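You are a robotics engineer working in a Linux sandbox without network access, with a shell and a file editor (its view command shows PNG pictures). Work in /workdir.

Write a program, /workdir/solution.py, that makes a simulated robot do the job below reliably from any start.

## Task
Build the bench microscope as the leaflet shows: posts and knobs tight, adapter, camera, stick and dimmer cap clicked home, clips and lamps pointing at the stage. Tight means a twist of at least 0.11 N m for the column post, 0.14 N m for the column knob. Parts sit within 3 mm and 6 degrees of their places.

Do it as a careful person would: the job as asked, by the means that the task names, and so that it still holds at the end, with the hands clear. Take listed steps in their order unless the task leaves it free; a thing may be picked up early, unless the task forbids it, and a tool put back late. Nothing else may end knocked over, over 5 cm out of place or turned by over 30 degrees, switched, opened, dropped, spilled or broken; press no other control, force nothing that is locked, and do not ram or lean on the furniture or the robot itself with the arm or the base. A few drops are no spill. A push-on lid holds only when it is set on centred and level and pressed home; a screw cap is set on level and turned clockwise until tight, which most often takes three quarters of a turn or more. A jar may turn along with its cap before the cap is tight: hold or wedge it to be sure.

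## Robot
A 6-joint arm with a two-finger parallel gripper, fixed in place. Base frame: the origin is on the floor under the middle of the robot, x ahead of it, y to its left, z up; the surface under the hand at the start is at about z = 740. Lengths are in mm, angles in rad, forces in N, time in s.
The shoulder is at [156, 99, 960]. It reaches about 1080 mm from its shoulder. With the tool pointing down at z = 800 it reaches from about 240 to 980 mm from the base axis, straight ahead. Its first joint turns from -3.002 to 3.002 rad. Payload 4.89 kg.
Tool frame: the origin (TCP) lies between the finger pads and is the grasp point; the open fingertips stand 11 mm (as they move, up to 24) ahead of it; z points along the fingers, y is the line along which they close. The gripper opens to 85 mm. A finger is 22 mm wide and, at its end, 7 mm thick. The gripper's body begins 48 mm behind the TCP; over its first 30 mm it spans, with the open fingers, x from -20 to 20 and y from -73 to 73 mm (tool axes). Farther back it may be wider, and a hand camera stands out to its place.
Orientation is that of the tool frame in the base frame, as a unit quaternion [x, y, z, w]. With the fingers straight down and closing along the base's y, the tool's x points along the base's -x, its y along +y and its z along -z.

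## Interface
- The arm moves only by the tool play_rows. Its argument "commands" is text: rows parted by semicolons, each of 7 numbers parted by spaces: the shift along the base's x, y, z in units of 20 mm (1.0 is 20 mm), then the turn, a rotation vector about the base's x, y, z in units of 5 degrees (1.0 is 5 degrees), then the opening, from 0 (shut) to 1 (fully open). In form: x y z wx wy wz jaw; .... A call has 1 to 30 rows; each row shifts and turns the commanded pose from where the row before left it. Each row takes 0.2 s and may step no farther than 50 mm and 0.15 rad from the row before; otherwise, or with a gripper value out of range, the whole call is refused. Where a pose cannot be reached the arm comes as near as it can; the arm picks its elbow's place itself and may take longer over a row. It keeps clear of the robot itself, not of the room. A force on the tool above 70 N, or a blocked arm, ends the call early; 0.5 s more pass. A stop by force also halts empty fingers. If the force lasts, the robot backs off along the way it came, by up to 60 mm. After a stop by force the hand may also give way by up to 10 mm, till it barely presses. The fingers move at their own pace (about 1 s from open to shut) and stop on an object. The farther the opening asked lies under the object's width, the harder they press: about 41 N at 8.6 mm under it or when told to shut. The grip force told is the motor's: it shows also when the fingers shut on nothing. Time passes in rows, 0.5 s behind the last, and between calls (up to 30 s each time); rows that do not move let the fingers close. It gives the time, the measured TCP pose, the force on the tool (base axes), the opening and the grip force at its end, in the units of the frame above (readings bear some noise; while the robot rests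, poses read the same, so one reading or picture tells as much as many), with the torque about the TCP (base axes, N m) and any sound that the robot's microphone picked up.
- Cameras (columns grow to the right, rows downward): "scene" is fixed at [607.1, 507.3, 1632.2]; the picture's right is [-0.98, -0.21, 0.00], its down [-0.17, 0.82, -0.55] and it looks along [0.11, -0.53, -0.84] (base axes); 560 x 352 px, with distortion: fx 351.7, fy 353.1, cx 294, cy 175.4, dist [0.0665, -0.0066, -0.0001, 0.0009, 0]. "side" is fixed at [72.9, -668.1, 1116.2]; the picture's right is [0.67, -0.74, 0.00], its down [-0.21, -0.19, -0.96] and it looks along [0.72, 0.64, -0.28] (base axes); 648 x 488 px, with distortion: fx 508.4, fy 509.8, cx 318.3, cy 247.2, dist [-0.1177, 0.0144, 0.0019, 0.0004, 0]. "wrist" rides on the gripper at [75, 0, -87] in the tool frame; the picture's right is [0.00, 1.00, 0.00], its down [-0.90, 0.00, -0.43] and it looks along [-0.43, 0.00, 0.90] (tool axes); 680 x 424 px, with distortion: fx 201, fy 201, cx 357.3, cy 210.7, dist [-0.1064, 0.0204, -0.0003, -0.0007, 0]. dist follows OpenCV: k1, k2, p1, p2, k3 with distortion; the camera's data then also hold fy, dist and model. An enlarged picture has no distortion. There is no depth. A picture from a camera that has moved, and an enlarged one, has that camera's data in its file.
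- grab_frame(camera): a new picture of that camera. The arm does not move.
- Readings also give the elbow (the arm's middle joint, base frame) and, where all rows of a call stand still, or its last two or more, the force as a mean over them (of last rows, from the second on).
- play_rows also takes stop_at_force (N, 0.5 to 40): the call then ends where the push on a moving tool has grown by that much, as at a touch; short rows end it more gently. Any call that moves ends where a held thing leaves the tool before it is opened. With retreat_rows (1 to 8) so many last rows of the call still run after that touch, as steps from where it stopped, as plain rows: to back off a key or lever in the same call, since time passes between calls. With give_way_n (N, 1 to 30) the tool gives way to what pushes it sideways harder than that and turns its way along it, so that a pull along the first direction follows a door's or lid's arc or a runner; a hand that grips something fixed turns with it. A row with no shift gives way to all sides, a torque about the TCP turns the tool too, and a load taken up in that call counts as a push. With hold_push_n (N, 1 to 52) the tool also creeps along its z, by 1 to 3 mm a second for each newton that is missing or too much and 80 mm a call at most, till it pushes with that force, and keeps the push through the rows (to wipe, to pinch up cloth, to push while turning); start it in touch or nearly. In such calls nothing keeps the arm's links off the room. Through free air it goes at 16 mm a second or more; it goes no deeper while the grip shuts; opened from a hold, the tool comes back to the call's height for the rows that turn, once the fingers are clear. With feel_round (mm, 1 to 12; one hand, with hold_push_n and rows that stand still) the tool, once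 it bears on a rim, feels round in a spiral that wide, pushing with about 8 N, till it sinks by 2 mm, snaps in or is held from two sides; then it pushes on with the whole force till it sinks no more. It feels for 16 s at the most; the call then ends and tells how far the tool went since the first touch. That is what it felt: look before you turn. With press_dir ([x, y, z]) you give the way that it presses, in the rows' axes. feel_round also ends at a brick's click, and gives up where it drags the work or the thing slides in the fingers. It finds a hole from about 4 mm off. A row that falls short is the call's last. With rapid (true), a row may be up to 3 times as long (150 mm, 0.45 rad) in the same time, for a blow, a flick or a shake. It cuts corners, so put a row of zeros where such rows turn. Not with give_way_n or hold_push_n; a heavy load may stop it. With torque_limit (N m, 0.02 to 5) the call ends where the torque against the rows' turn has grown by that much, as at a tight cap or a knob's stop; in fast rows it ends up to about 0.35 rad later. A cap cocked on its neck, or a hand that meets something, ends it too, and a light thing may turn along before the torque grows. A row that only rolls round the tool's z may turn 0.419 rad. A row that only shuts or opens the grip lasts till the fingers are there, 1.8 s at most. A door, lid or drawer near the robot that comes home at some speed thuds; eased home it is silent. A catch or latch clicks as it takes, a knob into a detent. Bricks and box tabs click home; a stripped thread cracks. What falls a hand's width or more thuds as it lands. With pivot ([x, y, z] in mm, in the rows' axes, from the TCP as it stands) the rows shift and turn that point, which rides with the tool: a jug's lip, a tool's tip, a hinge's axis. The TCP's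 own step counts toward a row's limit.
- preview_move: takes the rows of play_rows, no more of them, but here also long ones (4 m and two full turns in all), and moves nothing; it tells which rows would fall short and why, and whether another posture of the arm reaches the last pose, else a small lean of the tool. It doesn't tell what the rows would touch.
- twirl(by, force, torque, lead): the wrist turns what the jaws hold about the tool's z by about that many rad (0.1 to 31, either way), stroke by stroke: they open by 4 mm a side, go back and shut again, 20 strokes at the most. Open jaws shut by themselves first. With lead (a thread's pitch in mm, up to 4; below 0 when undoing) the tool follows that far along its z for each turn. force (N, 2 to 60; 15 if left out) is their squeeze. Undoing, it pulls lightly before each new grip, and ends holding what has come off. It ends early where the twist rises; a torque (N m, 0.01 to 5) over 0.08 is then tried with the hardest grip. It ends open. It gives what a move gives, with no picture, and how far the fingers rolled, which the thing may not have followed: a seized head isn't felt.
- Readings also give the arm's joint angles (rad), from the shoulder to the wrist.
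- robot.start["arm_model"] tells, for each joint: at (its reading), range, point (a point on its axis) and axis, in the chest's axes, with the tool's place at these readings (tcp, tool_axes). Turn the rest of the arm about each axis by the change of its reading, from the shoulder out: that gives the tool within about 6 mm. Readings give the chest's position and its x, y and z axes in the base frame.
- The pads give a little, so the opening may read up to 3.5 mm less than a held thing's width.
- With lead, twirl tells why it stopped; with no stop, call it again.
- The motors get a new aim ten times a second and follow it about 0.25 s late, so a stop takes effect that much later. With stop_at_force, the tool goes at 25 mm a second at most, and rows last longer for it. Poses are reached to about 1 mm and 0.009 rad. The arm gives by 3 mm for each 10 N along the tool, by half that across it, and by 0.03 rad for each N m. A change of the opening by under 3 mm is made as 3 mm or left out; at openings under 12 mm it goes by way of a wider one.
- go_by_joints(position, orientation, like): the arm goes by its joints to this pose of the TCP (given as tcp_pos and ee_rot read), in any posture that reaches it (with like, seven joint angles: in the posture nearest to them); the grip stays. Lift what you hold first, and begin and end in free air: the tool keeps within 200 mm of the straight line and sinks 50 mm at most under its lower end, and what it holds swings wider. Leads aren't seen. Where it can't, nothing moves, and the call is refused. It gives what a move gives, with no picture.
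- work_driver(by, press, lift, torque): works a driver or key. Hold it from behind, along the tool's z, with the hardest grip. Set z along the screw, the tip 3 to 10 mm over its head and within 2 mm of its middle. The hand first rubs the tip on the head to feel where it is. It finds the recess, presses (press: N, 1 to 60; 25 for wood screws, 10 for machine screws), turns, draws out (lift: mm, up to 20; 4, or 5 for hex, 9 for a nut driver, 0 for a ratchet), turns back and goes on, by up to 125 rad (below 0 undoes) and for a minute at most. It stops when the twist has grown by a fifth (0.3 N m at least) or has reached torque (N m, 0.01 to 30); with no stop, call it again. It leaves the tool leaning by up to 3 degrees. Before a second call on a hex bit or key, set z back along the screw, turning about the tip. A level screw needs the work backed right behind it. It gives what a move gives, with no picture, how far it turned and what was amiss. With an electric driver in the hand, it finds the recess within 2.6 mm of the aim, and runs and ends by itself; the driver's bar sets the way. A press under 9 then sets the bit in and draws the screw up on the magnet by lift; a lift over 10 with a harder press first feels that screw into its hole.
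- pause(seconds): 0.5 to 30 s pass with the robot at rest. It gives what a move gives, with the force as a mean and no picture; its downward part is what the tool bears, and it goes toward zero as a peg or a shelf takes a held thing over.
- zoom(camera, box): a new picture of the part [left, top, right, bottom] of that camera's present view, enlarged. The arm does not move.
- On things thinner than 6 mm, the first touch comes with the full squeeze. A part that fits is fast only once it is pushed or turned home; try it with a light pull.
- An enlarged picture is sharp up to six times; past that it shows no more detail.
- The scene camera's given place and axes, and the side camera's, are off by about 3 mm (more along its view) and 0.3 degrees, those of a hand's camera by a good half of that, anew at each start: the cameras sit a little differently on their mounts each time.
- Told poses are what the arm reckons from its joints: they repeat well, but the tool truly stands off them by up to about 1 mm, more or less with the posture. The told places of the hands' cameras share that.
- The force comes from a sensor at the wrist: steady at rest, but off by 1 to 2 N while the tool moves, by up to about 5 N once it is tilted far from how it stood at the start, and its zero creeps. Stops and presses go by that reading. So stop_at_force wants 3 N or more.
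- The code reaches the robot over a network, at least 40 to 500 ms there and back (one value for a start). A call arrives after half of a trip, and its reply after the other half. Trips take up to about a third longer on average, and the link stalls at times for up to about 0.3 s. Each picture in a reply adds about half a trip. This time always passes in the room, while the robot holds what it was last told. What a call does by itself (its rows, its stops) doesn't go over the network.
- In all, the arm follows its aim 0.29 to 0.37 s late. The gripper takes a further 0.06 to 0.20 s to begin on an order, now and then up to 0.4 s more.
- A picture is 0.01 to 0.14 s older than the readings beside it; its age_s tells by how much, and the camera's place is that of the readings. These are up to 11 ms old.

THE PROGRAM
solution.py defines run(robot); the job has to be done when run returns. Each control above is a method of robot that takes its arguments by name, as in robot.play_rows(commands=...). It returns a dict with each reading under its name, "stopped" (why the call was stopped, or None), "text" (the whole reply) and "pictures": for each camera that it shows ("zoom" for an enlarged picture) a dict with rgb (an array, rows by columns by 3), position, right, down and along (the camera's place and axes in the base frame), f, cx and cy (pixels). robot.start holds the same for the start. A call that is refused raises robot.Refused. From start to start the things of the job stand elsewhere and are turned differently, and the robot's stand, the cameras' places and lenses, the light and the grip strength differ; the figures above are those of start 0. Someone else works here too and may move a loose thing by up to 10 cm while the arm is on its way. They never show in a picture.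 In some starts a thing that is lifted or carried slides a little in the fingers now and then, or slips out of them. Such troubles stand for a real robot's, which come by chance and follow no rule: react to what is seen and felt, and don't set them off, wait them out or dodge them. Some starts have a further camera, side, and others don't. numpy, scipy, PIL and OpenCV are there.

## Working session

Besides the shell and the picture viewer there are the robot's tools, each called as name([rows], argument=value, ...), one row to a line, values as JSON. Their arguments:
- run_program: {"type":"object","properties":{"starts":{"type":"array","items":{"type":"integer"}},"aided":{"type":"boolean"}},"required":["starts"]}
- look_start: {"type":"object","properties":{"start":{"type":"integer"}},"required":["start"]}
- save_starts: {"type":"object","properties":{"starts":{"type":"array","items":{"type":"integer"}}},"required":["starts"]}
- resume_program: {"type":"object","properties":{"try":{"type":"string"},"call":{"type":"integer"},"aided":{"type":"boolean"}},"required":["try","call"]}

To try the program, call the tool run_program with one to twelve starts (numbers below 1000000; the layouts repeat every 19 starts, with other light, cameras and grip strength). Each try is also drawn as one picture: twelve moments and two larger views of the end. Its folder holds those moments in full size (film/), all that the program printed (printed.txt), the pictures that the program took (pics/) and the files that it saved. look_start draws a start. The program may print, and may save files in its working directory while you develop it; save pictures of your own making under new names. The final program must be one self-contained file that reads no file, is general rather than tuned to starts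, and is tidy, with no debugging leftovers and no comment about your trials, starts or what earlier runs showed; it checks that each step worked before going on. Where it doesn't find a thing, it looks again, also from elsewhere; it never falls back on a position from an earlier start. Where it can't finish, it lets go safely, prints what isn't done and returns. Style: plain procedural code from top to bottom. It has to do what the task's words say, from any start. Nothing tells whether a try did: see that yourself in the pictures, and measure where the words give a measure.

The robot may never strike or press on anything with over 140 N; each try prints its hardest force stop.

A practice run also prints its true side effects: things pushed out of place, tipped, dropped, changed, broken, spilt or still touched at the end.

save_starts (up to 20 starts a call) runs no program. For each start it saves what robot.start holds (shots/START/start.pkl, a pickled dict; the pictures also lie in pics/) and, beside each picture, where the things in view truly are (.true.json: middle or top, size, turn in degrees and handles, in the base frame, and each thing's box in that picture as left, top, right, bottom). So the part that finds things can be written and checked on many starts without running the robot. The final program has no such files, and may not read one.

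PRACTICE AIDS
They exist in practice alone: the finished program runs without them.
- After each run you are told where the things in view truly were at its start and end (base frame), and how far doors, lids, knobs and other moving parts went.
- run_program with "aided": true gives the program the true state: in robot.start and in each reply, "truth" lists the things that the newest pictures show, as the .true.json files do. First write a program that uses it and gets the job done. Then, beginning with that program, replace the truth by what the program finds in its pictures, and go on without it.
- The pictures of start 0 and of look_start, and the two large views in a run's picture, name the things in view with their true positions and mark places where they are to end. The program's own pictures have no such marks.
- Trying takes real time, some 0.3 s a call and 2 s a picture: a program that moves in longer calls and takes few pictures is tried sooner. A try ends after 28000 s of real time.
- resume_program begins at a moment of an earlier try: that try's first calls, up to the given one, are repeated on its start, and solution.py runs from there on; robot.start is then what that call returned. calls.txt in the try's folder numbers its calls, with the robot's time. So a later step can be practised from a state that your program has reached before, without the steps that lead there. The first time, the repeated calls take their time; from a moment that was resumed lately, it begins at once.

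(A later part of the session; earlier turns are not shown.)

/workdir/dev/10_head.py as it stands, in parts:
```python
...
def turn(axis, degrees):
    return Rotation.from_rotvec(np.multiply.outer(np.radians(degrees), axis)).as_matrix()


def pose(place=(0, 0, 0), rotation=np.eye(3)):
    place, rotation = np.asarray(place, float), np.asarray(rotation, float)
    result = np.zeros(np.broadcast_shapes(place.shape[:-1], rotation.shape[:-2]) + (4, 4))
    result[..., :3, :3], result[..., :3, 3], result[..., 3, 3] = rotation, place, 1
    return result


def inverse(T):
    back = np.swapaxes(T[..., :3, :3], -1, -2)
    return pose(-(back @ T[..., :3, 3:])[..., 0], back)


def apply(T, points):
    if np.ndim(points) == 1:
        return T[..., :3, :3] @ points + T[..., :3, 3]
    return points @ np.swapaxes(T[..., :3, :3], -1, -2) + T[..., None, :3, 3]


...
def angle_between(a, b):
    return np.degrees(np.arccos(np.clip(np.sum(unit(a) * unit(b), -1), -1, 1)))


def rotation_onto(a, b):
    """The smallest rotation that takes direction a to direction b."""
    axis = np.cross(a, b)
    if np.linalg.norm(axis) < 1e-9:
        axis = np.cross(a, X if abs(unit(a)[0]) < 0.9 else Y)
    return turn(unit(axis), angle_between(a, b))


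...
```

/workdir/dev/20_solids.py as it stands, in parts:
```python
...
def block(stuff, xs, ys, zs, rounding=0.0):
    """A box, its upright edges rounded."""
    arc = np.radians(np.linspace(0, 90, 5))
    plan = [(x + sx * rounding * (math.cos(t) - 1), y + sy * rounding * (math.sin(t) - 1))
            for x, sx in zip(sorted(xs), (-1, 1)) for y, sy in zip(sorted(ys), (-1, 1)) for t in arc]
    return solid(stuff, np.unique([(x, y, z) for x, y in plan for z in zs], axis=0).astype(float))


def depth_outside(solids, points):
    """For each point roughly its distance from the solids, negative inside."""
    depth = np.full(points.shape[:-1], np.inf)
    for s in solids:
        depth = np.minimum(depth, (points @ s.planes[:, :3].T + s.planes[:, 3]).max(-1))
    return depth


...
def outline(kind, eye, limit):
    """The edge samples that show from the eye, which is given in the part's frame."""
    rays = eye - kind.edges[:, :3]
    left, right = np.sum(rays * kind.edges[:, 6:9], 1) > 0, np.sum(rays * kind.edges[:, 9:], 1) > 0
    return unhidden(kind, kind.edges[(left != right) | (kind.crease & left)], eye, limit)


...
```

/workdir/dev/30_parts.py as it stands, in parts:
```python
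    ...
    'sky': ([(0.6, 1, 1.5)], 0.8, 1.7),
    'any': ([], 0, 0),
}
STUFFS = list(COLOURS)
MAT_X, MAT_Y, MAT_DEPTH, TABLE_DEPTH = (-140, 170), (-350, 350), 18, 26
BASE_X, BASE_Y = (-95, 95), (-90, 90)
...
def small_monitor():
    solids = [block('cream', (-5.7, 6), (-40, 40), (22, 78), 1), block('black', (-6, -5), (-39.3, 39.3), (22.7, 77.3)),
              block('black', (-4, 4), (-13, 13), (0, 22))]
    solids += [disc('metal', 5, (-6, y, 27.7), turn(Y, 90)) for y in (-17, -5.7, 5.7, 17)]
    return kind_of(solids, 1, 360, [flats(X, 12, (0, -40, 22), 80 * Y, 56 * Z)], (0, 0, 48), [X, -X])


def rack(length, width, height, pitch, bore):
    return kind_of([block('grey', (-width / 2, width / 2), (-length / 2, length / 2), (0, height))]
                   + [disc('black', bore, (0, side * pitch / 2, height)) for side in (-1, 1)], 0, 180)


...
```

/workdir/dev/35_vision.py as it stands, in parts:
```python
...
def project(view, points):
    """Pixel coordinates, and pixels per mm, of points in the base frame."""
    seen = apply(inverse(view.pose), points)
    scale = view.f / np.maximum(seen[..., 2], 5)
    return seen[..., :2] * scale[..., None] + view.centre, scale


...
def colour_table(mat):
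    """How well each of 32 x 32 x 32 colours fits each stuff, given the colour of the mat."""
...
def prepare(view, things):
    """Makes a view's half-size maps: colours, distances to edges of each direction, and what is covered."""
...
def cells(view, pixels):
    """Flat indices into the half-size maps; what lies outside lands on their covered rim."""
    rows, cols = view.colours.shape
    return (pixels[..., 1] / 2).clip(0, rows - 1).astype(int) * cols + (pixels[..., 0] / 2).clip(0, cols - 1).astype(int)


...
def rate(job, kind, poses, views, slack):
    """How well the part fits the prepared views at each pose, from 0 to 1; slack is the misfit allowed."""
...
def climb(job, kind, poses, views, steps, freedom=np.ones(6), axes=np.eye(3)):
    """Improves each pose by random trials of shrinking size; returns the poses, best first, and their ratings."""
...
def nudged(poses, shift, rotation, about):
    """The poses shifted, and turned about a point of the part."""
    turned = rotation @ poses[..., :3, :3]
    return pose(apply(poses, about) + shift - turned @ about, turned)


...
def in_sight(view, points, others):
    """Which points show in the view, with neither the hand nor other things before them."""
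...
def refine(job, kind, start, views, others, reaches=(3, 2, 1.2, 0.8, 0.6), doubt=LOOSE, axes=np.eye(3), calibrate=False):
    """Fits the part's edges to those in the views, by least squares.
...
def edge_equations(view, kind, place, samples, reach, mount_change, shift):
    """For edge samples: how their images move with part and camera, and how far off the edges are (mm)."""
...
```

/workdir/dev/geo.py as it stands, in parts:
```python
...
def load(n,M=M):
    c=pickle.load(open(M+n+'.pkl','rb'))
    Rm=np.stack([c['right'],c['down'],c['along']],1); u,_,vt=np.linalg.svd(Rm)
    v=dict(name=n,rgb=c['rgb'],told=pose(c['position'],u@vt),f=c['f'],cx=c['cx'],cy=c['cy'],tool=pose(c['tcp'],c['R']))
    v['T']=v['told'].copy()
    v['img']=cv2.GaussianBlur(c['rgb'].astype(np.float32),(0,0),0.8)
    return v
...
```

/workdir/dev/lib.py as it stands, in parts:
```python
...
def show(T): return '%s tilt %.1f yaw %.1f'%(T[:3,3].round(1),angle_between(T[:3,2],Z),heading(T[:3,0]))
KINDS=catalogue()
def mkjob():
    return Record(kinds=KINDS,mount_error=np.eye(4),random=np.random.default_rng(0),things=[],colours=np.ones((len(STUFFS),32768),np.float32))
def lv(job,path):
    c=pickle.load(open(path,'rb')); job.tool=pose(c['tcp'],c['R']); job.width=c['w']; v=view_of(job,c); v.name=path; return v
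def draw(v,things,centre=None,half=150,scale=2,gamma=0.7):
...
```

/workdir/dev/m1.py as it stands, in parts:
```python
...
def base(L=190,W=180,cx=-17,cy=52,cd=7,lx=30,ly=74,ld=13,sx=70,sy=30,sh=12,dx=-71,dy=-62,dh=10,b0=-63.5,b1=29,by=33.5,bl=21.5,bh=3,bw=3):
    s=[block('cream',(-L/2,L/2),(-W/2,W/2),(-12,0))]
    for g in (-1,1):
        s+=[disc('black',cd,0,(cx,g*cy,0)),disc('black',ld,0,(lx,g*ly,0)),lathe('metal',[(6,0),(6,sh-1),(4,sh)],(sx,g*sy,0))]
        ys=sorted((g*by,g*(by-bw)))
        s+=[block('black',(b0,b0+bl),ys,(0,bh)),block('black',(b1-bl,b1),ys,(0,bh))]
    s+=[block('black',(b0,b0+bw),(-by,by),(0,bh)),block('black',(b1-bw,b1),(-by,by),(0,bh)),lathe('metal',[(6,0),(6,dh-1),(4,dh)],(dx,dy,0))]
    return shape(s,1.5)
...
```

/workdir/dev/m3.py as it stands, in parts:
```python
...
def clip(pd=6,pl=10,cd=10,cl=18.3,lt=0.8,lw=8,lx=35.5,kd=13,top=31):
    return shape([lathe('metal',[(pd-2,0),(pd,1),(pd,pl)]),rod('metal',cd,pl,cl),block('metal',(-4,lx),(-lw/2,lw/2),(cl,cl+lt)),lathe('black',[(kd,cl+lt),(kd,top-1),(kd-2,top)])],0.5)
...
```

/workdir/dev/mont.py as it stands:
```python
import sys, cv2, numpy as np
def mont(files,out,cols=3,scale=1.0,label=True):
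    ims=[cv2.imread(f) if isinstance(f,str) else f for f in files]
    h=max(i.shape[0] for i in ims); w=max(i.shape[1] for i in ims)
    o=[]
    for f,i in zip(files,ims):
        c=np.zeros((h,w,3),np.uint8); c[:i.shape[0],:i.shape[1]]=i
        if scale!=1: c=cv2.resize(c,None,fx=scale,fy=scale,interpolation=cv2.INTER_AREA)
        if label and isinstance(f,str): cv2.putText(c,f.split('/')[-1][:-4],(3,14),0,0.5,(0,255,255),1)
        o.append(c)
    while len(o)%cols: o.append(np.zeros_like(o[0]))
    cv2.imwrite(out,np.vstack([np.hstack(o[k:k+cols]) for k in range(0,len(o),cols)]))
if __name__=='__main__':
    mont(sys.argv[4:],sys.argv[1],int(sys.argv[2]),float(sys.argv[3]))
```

```bash
cd /workdir/dev; export OMP_NUM_THREADS=1 OPENBLAS_NUM_THREADS=1; python3 - <<'EOF'
s=open('30_parts.py').read()
s=s.replace("""    'any': ([], 0, 0),""","""    'screen': ([(1.08, 1, 1.08), (0.7, 1, 1.5)], 0.1, 0.9),
    'any': ([], 0, 0),""").replace("block('black', (-6, -5), (-39.3","block('screen', (-6, -5), (-39.3").replace("for side in (-1, 1)], 0, 180)","for side in (-1, 1)], 1, 180)")
open('30_parts.py','w').write(s)
EOF
cat > 36_search.py <<'EOF'
# ---------------------------------------------------------------- searching for parts

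def within(points, xs, ys, margin=0):
    return ((points[..., 0] > xs[0] - margin) & (points[..., 0] < xs[1] + margin)
            & (points[..., 1] > ys[0] - margin) & (points[..., 1] < ys[1] + margin))


def ground(job, points):
    """The height of base plate, mat or table under each point."""
    local = (points[..., :2] - job.base[:2, 3]) @ job.base[:2, :2]
    depth = np.where(within(local, MAT_X, MAT_Y), MAT_DEPTH, TABLE_DEPTH)
    return job.base[2, 3] - np.where(within(local, BASE_X, BASE_Y), 0, depth)


def grid(middle, half_x, half_y, spacing):
    xs, ys = np.meshgrid(np.arange(-half_x, half_x + 0.1, spacing), np.arange(-half_y, half_y + 0.1, spacing), indexing='ij')
    return np.stack([xs.ravel(), ys.ravel(), np.zeros(xs.size)], 1) + middle


def resting(kind, down, step=15):
    """The rotations of a part that lies with the given direction down."""
    period = kind.period if abs(down[2]) > 0.999 else 360
    return turn(Z, np.arange(0, max(period, 1), step)) @ rotation_onto(down, -Z)


def shows_stuff(job, stuff, points, views):
    """How well the colour at each point, over the prepared views that see it, fits a stuff."""
    total, count = np.zeros(len(points)), np.full(len(points), 0.3)
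    for view in views:
        index = cells(view, project(view, points)[0])
        free = view.covered.ravel()[index] == 0
        total += free * job.colours[STUFFS.index(stuff), view.colours.ravel()[index]]
        count += free
    return total / count


def distinct(kind, poses, apart, limit):
    """The first poses that differ from one another by some mm."""
    marks = kind.middle + kind.radius * np.array([Z, -Z, X] if kind.period == 360 else [Z, -Z])
    marks, kept = apply(poses, marks), []
    left = np.arange(len(poses))
    while len(left) and len(kept) < limit:
        kept.append(left[0])
        left = left[np.linalg.norm(marks[left] - marks[left[0]], axis=2).max(1) > apart]
    return poses[kept]


def search(job, kind, middle, half_x, half_y, views, others, rests):
    """Fits of a kind of part within a patch of the bench, best first."""
    for view in views:
        prepare(view, [other for other in others if other.kind.name != 'base' or kind.key.stuff in ('cream', 'metal')])
    spacing = np.clip(kind.radius / 12, 2.5, 6)
    keys, starts = grid(middle, half_x, half_y, spacing), []
    for down in rests:
        rotations = resting(kind, down)
        keys[:, 2] = ground(job, keys) + np.max((kind.corners - kind.key.middle) @ down)
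        fit = shows_stuff(job, kind.key.stuff, keys, views)
        seeds = np.argsort(-fit)[:min(np.sum(fit > 0.5), (60000 if kind.key.stuff == 'metal' else 6000) // len(rotations))]
        poses = pose(keys[seeds, None] - rotations @ kind.key.middle, rotations).reshape(-1, 4, 4)
        best = np.argsort(-rate(job, kind, poses, views, 1.2 * spacing))[:600]
        starts.extend(distinct(kind, poses[best], 0.6 * kind.radius, 8))
    if not starts:
        return []
    poses, ratings = climb(job, kind, np.array(starts), views, (3, 2.5))
    poses, ratings = climb(job, kind, poses[:16], views, (2, 1.5, 1))
    fits = [refine(job, kind, place, views, others) for place in distinct(kind, poses[ratings > 0.6 * ratings[0]], 4, 6)]
    return sorted((fit for fit in fits if plausible(job, fit, others)), key=lambda fit: -fit.quality)


def plausible(job, fit, others):
    """Whether a fit was seen well enough, stands on something and is not inside anything else."""
    corners = apply(fit.pose, fit.kind.corners)
    height = np.min(corners[:, 2] - ground(job, corners))
    return fit.shown > 0.9 and -9 < height < 25 and not any(overlap(fit, other) for other in others)


def overlap(a, b):
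    if np.linalg.norm(apply(a.pose, a.kind.middle) - apply(b.pose, b.kind.middle)) > a.kind.radius + b.kind.radius:
        return False
    depth = depth_outside(b.kind.solids, apply(inverse(b.pose) @ a.pose, a.kind.skin[::5, :3]))
    return np.mean(depth < 0.5) > 0.3


EOF
cat >> lib.py <<'EOF'
NAMES={'small monitor':'monitor','mount adapter':'adapter'}
COUNT={k:(2 if k in('spacer tube','column knob','side lamp','column post','stage clip') else 1) for k in KINDS if k!='base'}
def layout(i,which='lr'):
    job=mkjob(); job.base,job.mount_error=pickle.load(open('/workdir/dev/cal.pkl','rb'))[i]
    job.truth=pickle.load(open(f'/workdir/data/{i}/truth.pkl','rb'))[1]
    job.views=[lv(job,f'/workdir/data/{i}/{c}{k}.pkl') for k in range(8) for c in which]
    P=grid(job.base[:3,3]+vec(15,0,-18),140,330,8); P=P[np.abs(P[:,1]-job.base[1,3])>100]; px=[]
    for v in job.views:
        uv=project(v,P[in_sight(v,P,[])])[0].astype(int); px.append(v.image[uv[:,1],uv[:,0]])
    job.mat=np.median(np.vstack(px),0); job.colours=colour_table(job.mat); job.things=[Record(kind=KINDS['base'],pose=job.base)]
    return job
def versus(job,f):
    ts=[t for t in job.truth if NAMES.get(t['name'],t['name'])==f.kind.name]
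    if not ts: return None
    c=apply(f.pose,f.kind.middle); t=min(ts,key=lambda t:np.linalg.norm(c-t['centre']))
    tl=angle_between(f.pose[:3,2],Z)
    return np.linalg.norm(c-t['centre']),abs(tl-t['tilt']) if f.kind.name!='spacer tube' else min(abs(tl-t['tilt']),abs(180-tl-t['tilt']))
EOF
cat > t3.py <<'EOF'
from lib import *
res={}
for i in map(int,sys.argv[1:]):
    job=layout(i); t0=time.time(); line=[]
    for name,n in COUNT.items():
        kind=KINDS[name]; t=time.time()
        fits=search(job,kind,job.base[:3,3]+vec(40,15,0),230,430,job.views,job.things,kind.rests if name!='column post' else kind.rests[:1])
        got=[]
        for f in fits:
            if not any(np.linalg.norm(apply(f.pose,kind.key.middle)-apply(g.pose,kind.key.middle))<12 or overlap(f,g) for g in got): got.append(f)
        s=''
        for k,f in enumerate(got[:n+1]):
            e=versus(job,f); s+=' %s%.2f(%.2f)%s'%('|' if k==n else '',f.quality,f.colour,'' if e is None or k==n and e[0]>15 else '' if e[0]<3 and e[1]<6 else '!![%.0f,%.0f]'%e)
        line.append('%s%s%s'%(name.split()[-1],s,' MISSING' if len(got)<n else '')); job.things+=got[:n]
    print(i,'%.0fs'%(time.time()-t0),'; '.join(line),flush=True)
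    pickle.dump([(t.kind.name,t.pose) for t in job.things],open(f'/tmp/found{i}.pkl','wb'))
EOF
time python3 t3.py 0 1
```

```text
0 13s arm 0.59(0.83)!![3,1]; plate 0.45(0.77)!![30,0] |0.45(0.90)!![7,12]; camera 0.45(0.72); monitor 0.43(0.84)!![5,3]; light 0.66(0.87)!![3,0]; lens 0.29(0.59)!![4,0] |0.22(0.52); tube 0.57(0.55)!![4,1] 0.57(0.66)!![4,0]; adapter 0.67(0.84); cap 0.79(0.94); knob 0.76(0.90)!![4,1] 0.73(0.90)!![3,1]; stick 0.57(0.87); rack 0.67(0.94) |0.33(0.87); rack 0.70(0.94) |0.47(0.82); lamp 0.56(0.79)!![4,1] 0.48(0.82)!![3,1]; post 0.57(0.88)!![5,0] 0.54(0.88)!![5,0] |0.39(0.99); clip 0.58(0.88)!![4,6] 0.58(0.92)!![5,1]
1 14s arm 0.60(0.85)!![4,1]; plate 0.43(0.92)!![5,9] |0.39(0.76); camera 0.33(0.68); monitor 0.62(0.88)!![4,1]; light 0.63(0.79)!![3,0]; lens 0.49(0.54); tube 0.72(0.76)!![5,1] 0.53(0.63); adapter 0.70(0.83)!![3,1]; cap 0.79(0.92); knob 0.76(0.86)!![4,1] 0.71(0.90); stick 0.53(0.84) |0.20(0.41); rack 0.68(0.90) |0.40(0.86); rack 0.25(0.71) |0.16(0.80); lamp 0.64(0.86)!![4,1] 0.60(0.86)!![4,1]; post 0.60(0.89)!![5,0] 0.54(0.89)!![5,0] |0.49(0.98); clip 0.46(0.86)!![7,11] 0.46(0.84)
real	0m28.385s
user	0m28.217s
sys	0m0.243s
```

```bash
cd /workdir/dev; export OMP_NUM_THREADS=1 OPENBLAS_NUM_THREADS=1; python3 - <<'EOF'
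from lib import *
for i in (0,1):
    job=layout(i); print('base',job.base[:3,3])
    th=[Record(kind=KINDS[n],pose=T) for n,T in pickle.load(open(f'/tmp/found{i}.pkl','rb'))]
    for f in th:
        ts=[t for t in job.truth if NAMES.get(t['name'],t['name'])==f.kind.name]
        if ts:
            c=apply(f.pose,f.kind.middle); t=min(ts,key=lambda t:np.linalg.norm(c-t['centre'])); print(f.kind.name,c.round(),(c-t['centre']).round(1))
    if i==0: mont.mont([draw(job.views[k],th,scale=1.3) for k in (0,5,9,12)],'/tmp/a.png',2)
EOF
```

```text
base [719.13385563 -71.48590789 766.38908793]
lens arm [807. 108. 768.] [-1.4  0.5  3.1]
stage plate [620.  93. 763.] [-29.9  -0.    2.9]
monitor [ 843. -230.  789.] [-3.7  2.4  2. ]
ring light [ 754. -219.  767.] [-1.5  0.8  2.8]
zoom lens [ 939. -408.  760.] [-4.1 -0.1 -0.7]
spacer tube [920. 169. 781.] [-1.5 -0.   4.1]
spacer tube [785. 325. 756.] [-1.4  0.4  3.5]
adapter [ 753. -376.  762.] [-1.   0.9  2.6]
column knob [741. 221. 763.] [-1.5  0.5  3.4]
column knob [688. 182. 763.] [-1.3  0.7  2.8]
side lamp [ 880. -295.  788.] [-1.3  1.2  3.8]
side lamp [ 804. -444.  751.] [-2.5  0.   2.4]
column post [853. 206. 804.] [-1.9  0.4  4.5]
column post [853. 250. 804.] [-1.9  0.3  4.5]
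stage clip [583. 152. 757.] [-0.6  0.7  3.5]
stage clip [656. 247. 757.] [-0.9  1.2  4.4]
base [619.74283555 -72.25130119 766.79802629]
lens arm [708. 108. 769.] [-0.5 -0.2  3.8]
stage plate [551.  95. 755.] [ 1.1  2.  -4.9]
monitor [ 746. -232.  791.] [-0.7 -0.1  3.5]
ring light [ 682. -230.  767.] [-0.6  0.   3.4]
zoom lens [ 563. -218.  792.] [-0.6 -0.1  2.4]
spacer tube [808.  24. 782.] [-0.8 -0.2  5. ]
spacer tube [467. 143. 779.] [0.8 0.5 2.3]
adapter [ 590. -353.  762.] [-0.5 -0.2  3. ]
column knob [602. 259. 764.] [-0.4 -0.1  3.9]
column knob [601. 170. 763.] [-0.3  0.2  2.8]
side lamp [ 644. -303.  788.] [-0.6  0.7  3.7]
side lamp [ 680. -340.  788.] [-1.3  0.4  4. ]
column post [754. 206. 805.] [-0.9 -0.1  4.9]
column post [754. 250. 804.] [-0.9 -0.2  4.5]
stage clip [543. 150. 758.] [-1.5  3.7  5.2]
stage clip [487. 244. 755.] [0.4 0.8 0.2]
```

View /tmp/a.png

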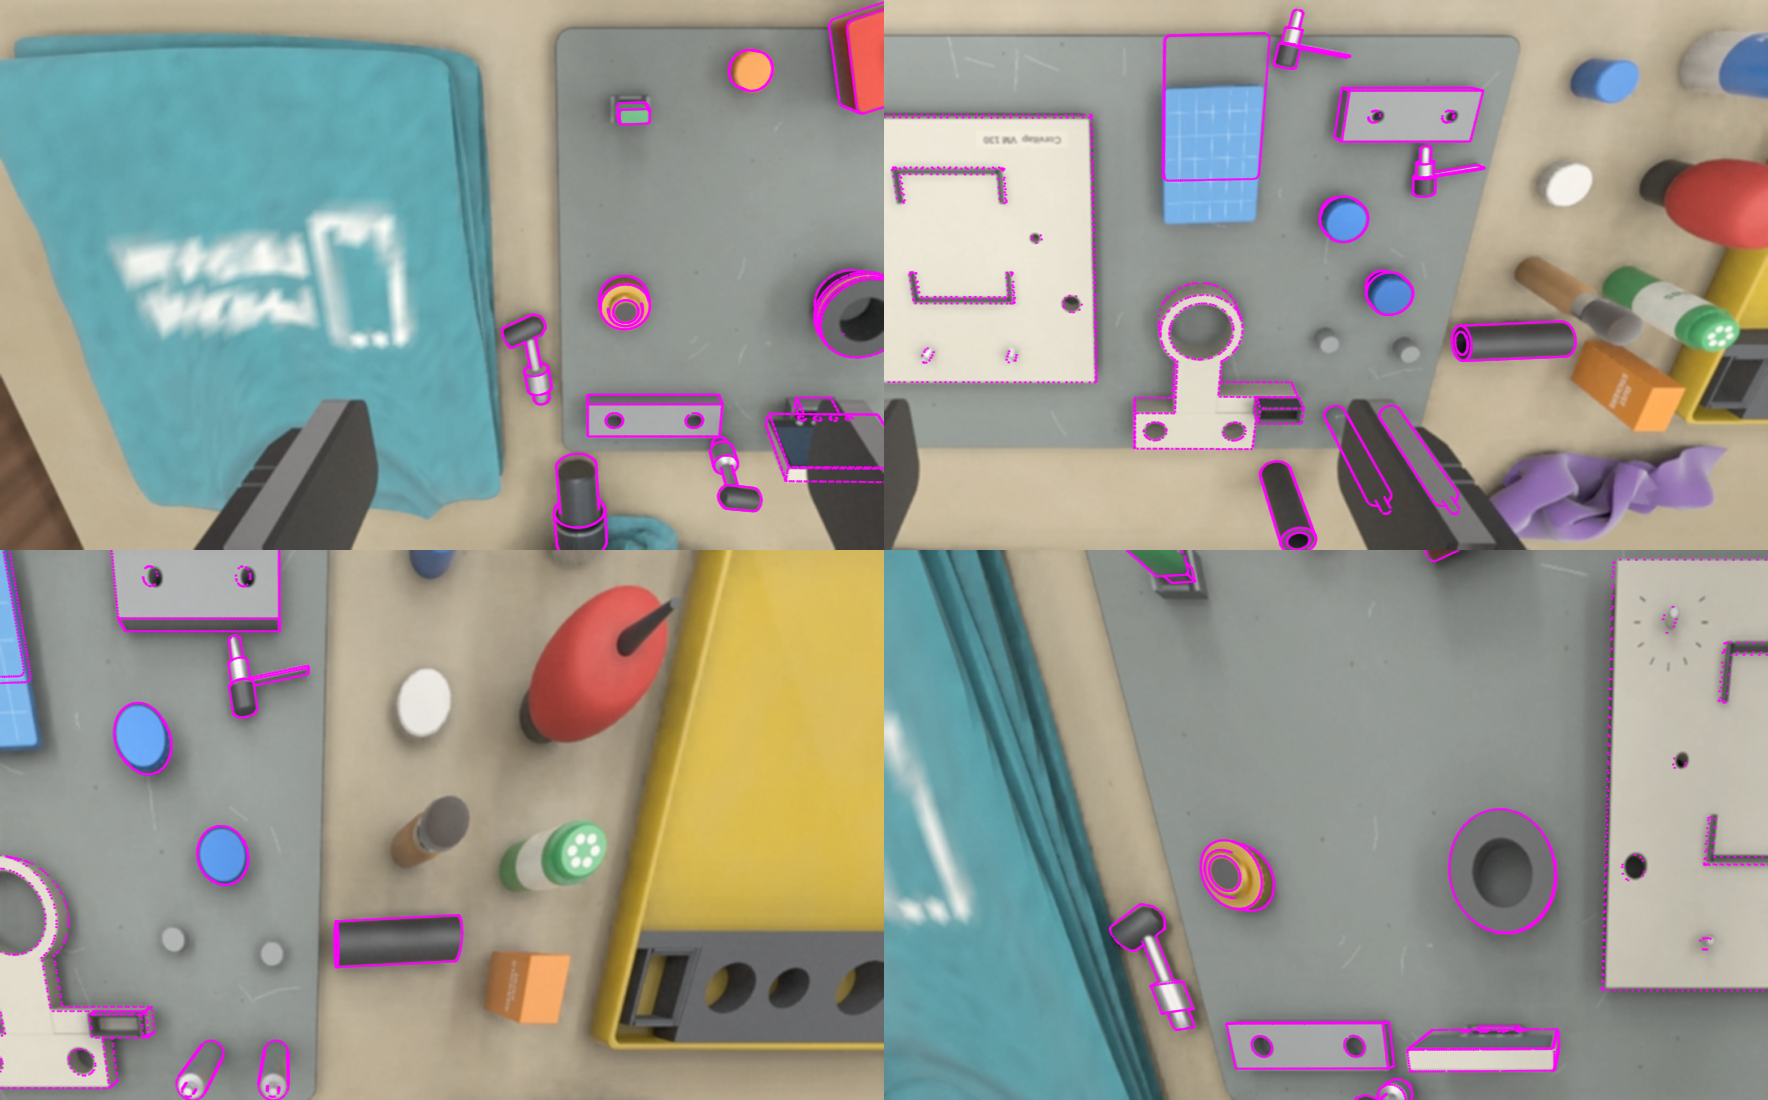

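```bash
cd /workdir/dev; export OMP_NUM_THREADS=1 OPENBLAS_NUM_THREADS=1; cat > t2.py <<'EOF'
from lib import *
cal=pickle.load(open('cal.pkl','rb'))
def joint(job,vs,T,kind,freef):
    H=job.mount_error.copy(); fs=0.; sc=np.zeros(2); sh=np.zeros((len(vs),3)); f0=[v.f for v in vs]
    for it in range(7):
        R=[];D=[];W=[]
        for k,v in enumerate(vs):
            v.pose=v.told@H; v.f=f0[k]*(1+fs)
            s=outline(kind,apply(inverse(T),v.pose[:3,3]),400).copy(); s=s[s[:,2]>-1]; s[:,:2]*=1+sc; s=s[in_sight(v,apply(T,s[:,:3]),[])]
            if len(s)<10: continue
            J,d,c,sg=edge_equations(v,kind,T,s,2.0 if it<3 else 1,np.zeros(6),sh[k])
            seen=apply(inverse(v.pose),apply(T,s[:,:3]))
            A=np.zeros((len(d),15+3*len(vs))); A[:,:12]=J; A[:,12]=np.sum(-J[:,6:8]*seen[:,:2],1); A[:,13:15]=J[:,:2]*s[:,:2]; A[:,15+3*k:18+3*k]=-J[:,:3]
            R.append(A);D.append(d);W.append(0.05*c/sg**2/(1+(d/(1 if it<3 else 0.5))**2)**2)
        A,d,w=np.vstack(R),np.concatenate(D),np.concatenate(W); pr=np.r_[np.full(12,1e-3),1e-3 if freef else 1e12,1e-3,1e-3,np.full(3*len(vs),0.35**-2)]
        N=A.T@(A*w[:,None])+np.diag(pr); x=np.linalg.solve(N,A.T@(w*d)-pr*np.r_[np.zeros(15),sh.ravel()])
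        T=nudged(T,x[:3],Rotation.from_rotvec(x[3:6]).as_matrix(),kind.middle); H=H@pose(x[6:9],Rotation.from_rotvec(x[9:12]).as_matrix()); fs+=x[12]; sc+=x[13:15]; sh+=x[15:].reshape(-1,3)
    for v,f in zip(vs,f0): v.f=f
    sd=np.sqrt(np.diag(np.linalg.inv(N)))
    print(show(T),H[:3,3].round(1),np.degrees(Rotation.from_matrix(H[:3,:3]).as_rotvec()).round(2),'f%% %.2f +- %.2f'%(100*fs,100*sd[12]),'scale',(100*sc).round(2),(100*sd[13:15]).round(2),sh.std(0).round(2))
for fr in (0,1):
  for i in range(0,19,3):
    job=mkjob(); T,job.mount_error=cal[i]
    joint(job,[lv(job,f) for f in sorted(glob.glob(f'../data/{i}/[clrs]?.pkl'))],T,KINDS['base'],fr)
EOF
python3 t2.py
```

```text
[719.2 -71.4 766.4] tilt 0.1 yaw -0.0 [-1.4 -1.   0.7] [-0.21 -0.01 -0.07] f% 0.00 +- 0.00 scale [-1.18 -1.04] [0.07 0.07] [0.09 0.06 0.05]
[620.3  28.5 766.5] tilt 0.1 yaw 0.0 [ 0.1  2.9 -7. ] [-0.13 -0.12 -0.17] f% 0.00 +- 0.00 scale [-1.14 -0.9 ] [0.07 0.08] [0.11 0.09 0.06]
[769.1 -72.2 766.2] tilt 0.1 yaw -0.0 [ 0.5 -1.2  4.5] [-0.14 -0.2   0.19] f% 0.00 +- 0.00 scale [-1.27 -1.08] [0.07 0.08] [0.1  0.06 0.05]
[620.2 -23.1 766.3] tilt 0.1 yaw -0.0 [-0.1  0.7  4. ] [-0.    0.19 -0.01] f% 0.00 +- 0.00 scale [-1.1  -0.96] [0.07 0.08] [0.1  0.1  0.06]
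[ 669.9 -122.5  766.3] tilt 0.1 yaw -0.1 [-1.   2.2  1.3] [-0.02  0.03  0.22] f% 0.00 +- 0.00 scale [-1.09 -0.92] [0.07 0.08] [0.09 0.09 0.06]
[720.2  27.7 766.8] tilt 0.1 yaw -0.0 [ 1.2 -2.3  0.9] [-0.04 -0.06 -0.03] f% 0.00 +- 0.00 scale [-1.13 -0.9 ] [0.07 0.08] [0.11 0.12 0.05]
[ 669.4 -122.1  766.8] tilt 0.1 yaw 0.0 [ 0.5  0.5 -1.3] [-0.11 -0.12  0.11] f% 0.00 +- 0.00 scale [-1.22 -1.03] [0.07 0.08] [0.1  0.06 0.05]
[719.2 -71.4 766.3] tilt 0.1 yaw -0.0 [-1.4 -1.  -0. ] [-0.22 -0.   -0.07] f% 0.26 +- 0.23 scale [-1.13 -1.02] [0.08 0.08] [0.08 0.06 0.06]
[620.4  28.5 766.4] tilt 0.1 yaw 0.0 [ 0.1  2.8 -8.2] [-0.14 -0.12 -0.17] f% 0.39 +- 0.24 scale [-1.06 -0.88] [0.08 0.08] [0.1  0.09 0.07]
[769.1 -72.2 766.2] tilt 0.0 yaw -0.0 [ 0.5 -1.2  4. ] [-0.14 -0.2   0.19] f% 0.15 +- 0.23 scale [-1.24 -1.07] [0.08 0.08] [0.09 0.06 0.06]
[620.2 -23.1 766.2] tilt 0.1 yaw -0.0 [-0.1  0.6  3.2] [-0.02  0.19 -0.01] f% 0.29 +- 0.23 scale [-1.05 -0.95] [0.08 0.08] [0.09 0.1  0.07]
[ 670.  -122.5  766.1] tilt 0.0 yaw -0.1 [-1.   2.1 -0.3] [-0.03  0.04  0.22] f% 0.55 +- 0.24 scale [-1.  -0.9] [0.08 0.08] [0.07 0.08 0.06]
[720.2  27.7 766.7] tilt 0.1 yaw -0.0 [ 1.2 -2.3  0. ] [-0.05 -0.06 -0.03] f% 0.32 +- 0.24 scale [-1.07 -0.89] [0.08 0.08] [0.1  0.12 0.06]
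[ 669.4 -122.1  766.7] tilt 0.0 yaw 0.0 [ 0.4  0.5 -2.1] [-0.12 -0.11  0.11] f% 0.26 +- 0.24 scale [-1.17 -1.02] [0.08 0.08] [0.09 0.06 0.05]
```

```bash
cd /workdir; ls; ls -la dev; wc -l dev/[0-9]*.py
```

```text
data
dev
pics
runs
shots
solution.py
start0
total 152
drwxr-xr-x 2 agent agent  4096 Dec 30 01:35 .
drwxr-xr-x 8 agent agent  4096 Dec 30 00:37 ..
-rw-r--r-- 1 agent agent  2456 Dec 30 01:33 10_head.py
-rw-r--r-- 1 agent agent  6161 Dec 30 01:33 20_solids.py
-rw-r--r-- 1 agent agent  9764 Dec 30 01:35 30_parts.py
-rw-r--r-- 1 agent agent 13575 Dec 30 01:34 35_vision.py
-rw-r--r-- 1 agent agent  4060 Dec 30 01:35 36_search.py
-rw-r--r-- 1 agent agent  2745 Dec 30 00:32 40_arm.py
-rw-r--r-- 1 agent agent  6278 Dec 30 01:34 cal.pkl
-rw-r--r-- 1 agent agent   690 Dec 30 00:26 cal0.pkl
-rw-r--r-- 1 agent agent  2050 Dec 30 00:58 e0.py
-rw-r--r-- 1 agent agent  1987 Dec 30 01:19 e1.py
-rw-r--r-- 1 agent agent  4880 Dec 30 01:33 geo.py
-rw-r--r-- 1 agent agent  2470 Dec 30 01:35 lib.py
-rw-r--r-- 1 agent agent   910 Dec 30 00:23 m1.py
-rw-r--r-- 1 agent agent  2203 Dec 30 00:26 m2.py
-rw-r--r-- 1 agent agent  5222 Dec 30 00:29 m3.py
-rw-r--r-- 1 agent agent  1854 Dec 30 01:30 m4.py
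-rw-r--r-- 1 agent agent   768 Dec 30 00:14 mont.py
-rw-r--r-- 1 agent agent  5477 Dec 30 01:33 old_solids.py
-rw-r--r-- 1 agent agent   950 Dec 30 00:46 ortho.py
-rw-r--r-- 1 agent agent  1319 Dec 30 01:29 prof.py
-rw-r--r-- 1 agent agent   615 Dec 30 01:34 t1.py
-rw-r--r-- 1 agent agent  1799 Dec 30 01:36 t2.py
-rw-r--r-- 1 agent agent   994 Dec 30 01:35 t3.py
-rw-r--r-- 1 agent agent  1329 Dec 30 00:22 tri.py
-rw-r--r-- 1 agent agent  2731 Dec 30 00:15 x0.py
-rw-r--r-- 1 agent agent  2452 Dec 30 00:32 x1.py
   84 dev/10_head.py
  130 dev/20_solids.py
  172 dev/30_parts.py
  230 dev/35_vision.py
   83 dev/36_search.py
   48 dev/40_arm.py
  747 total
```

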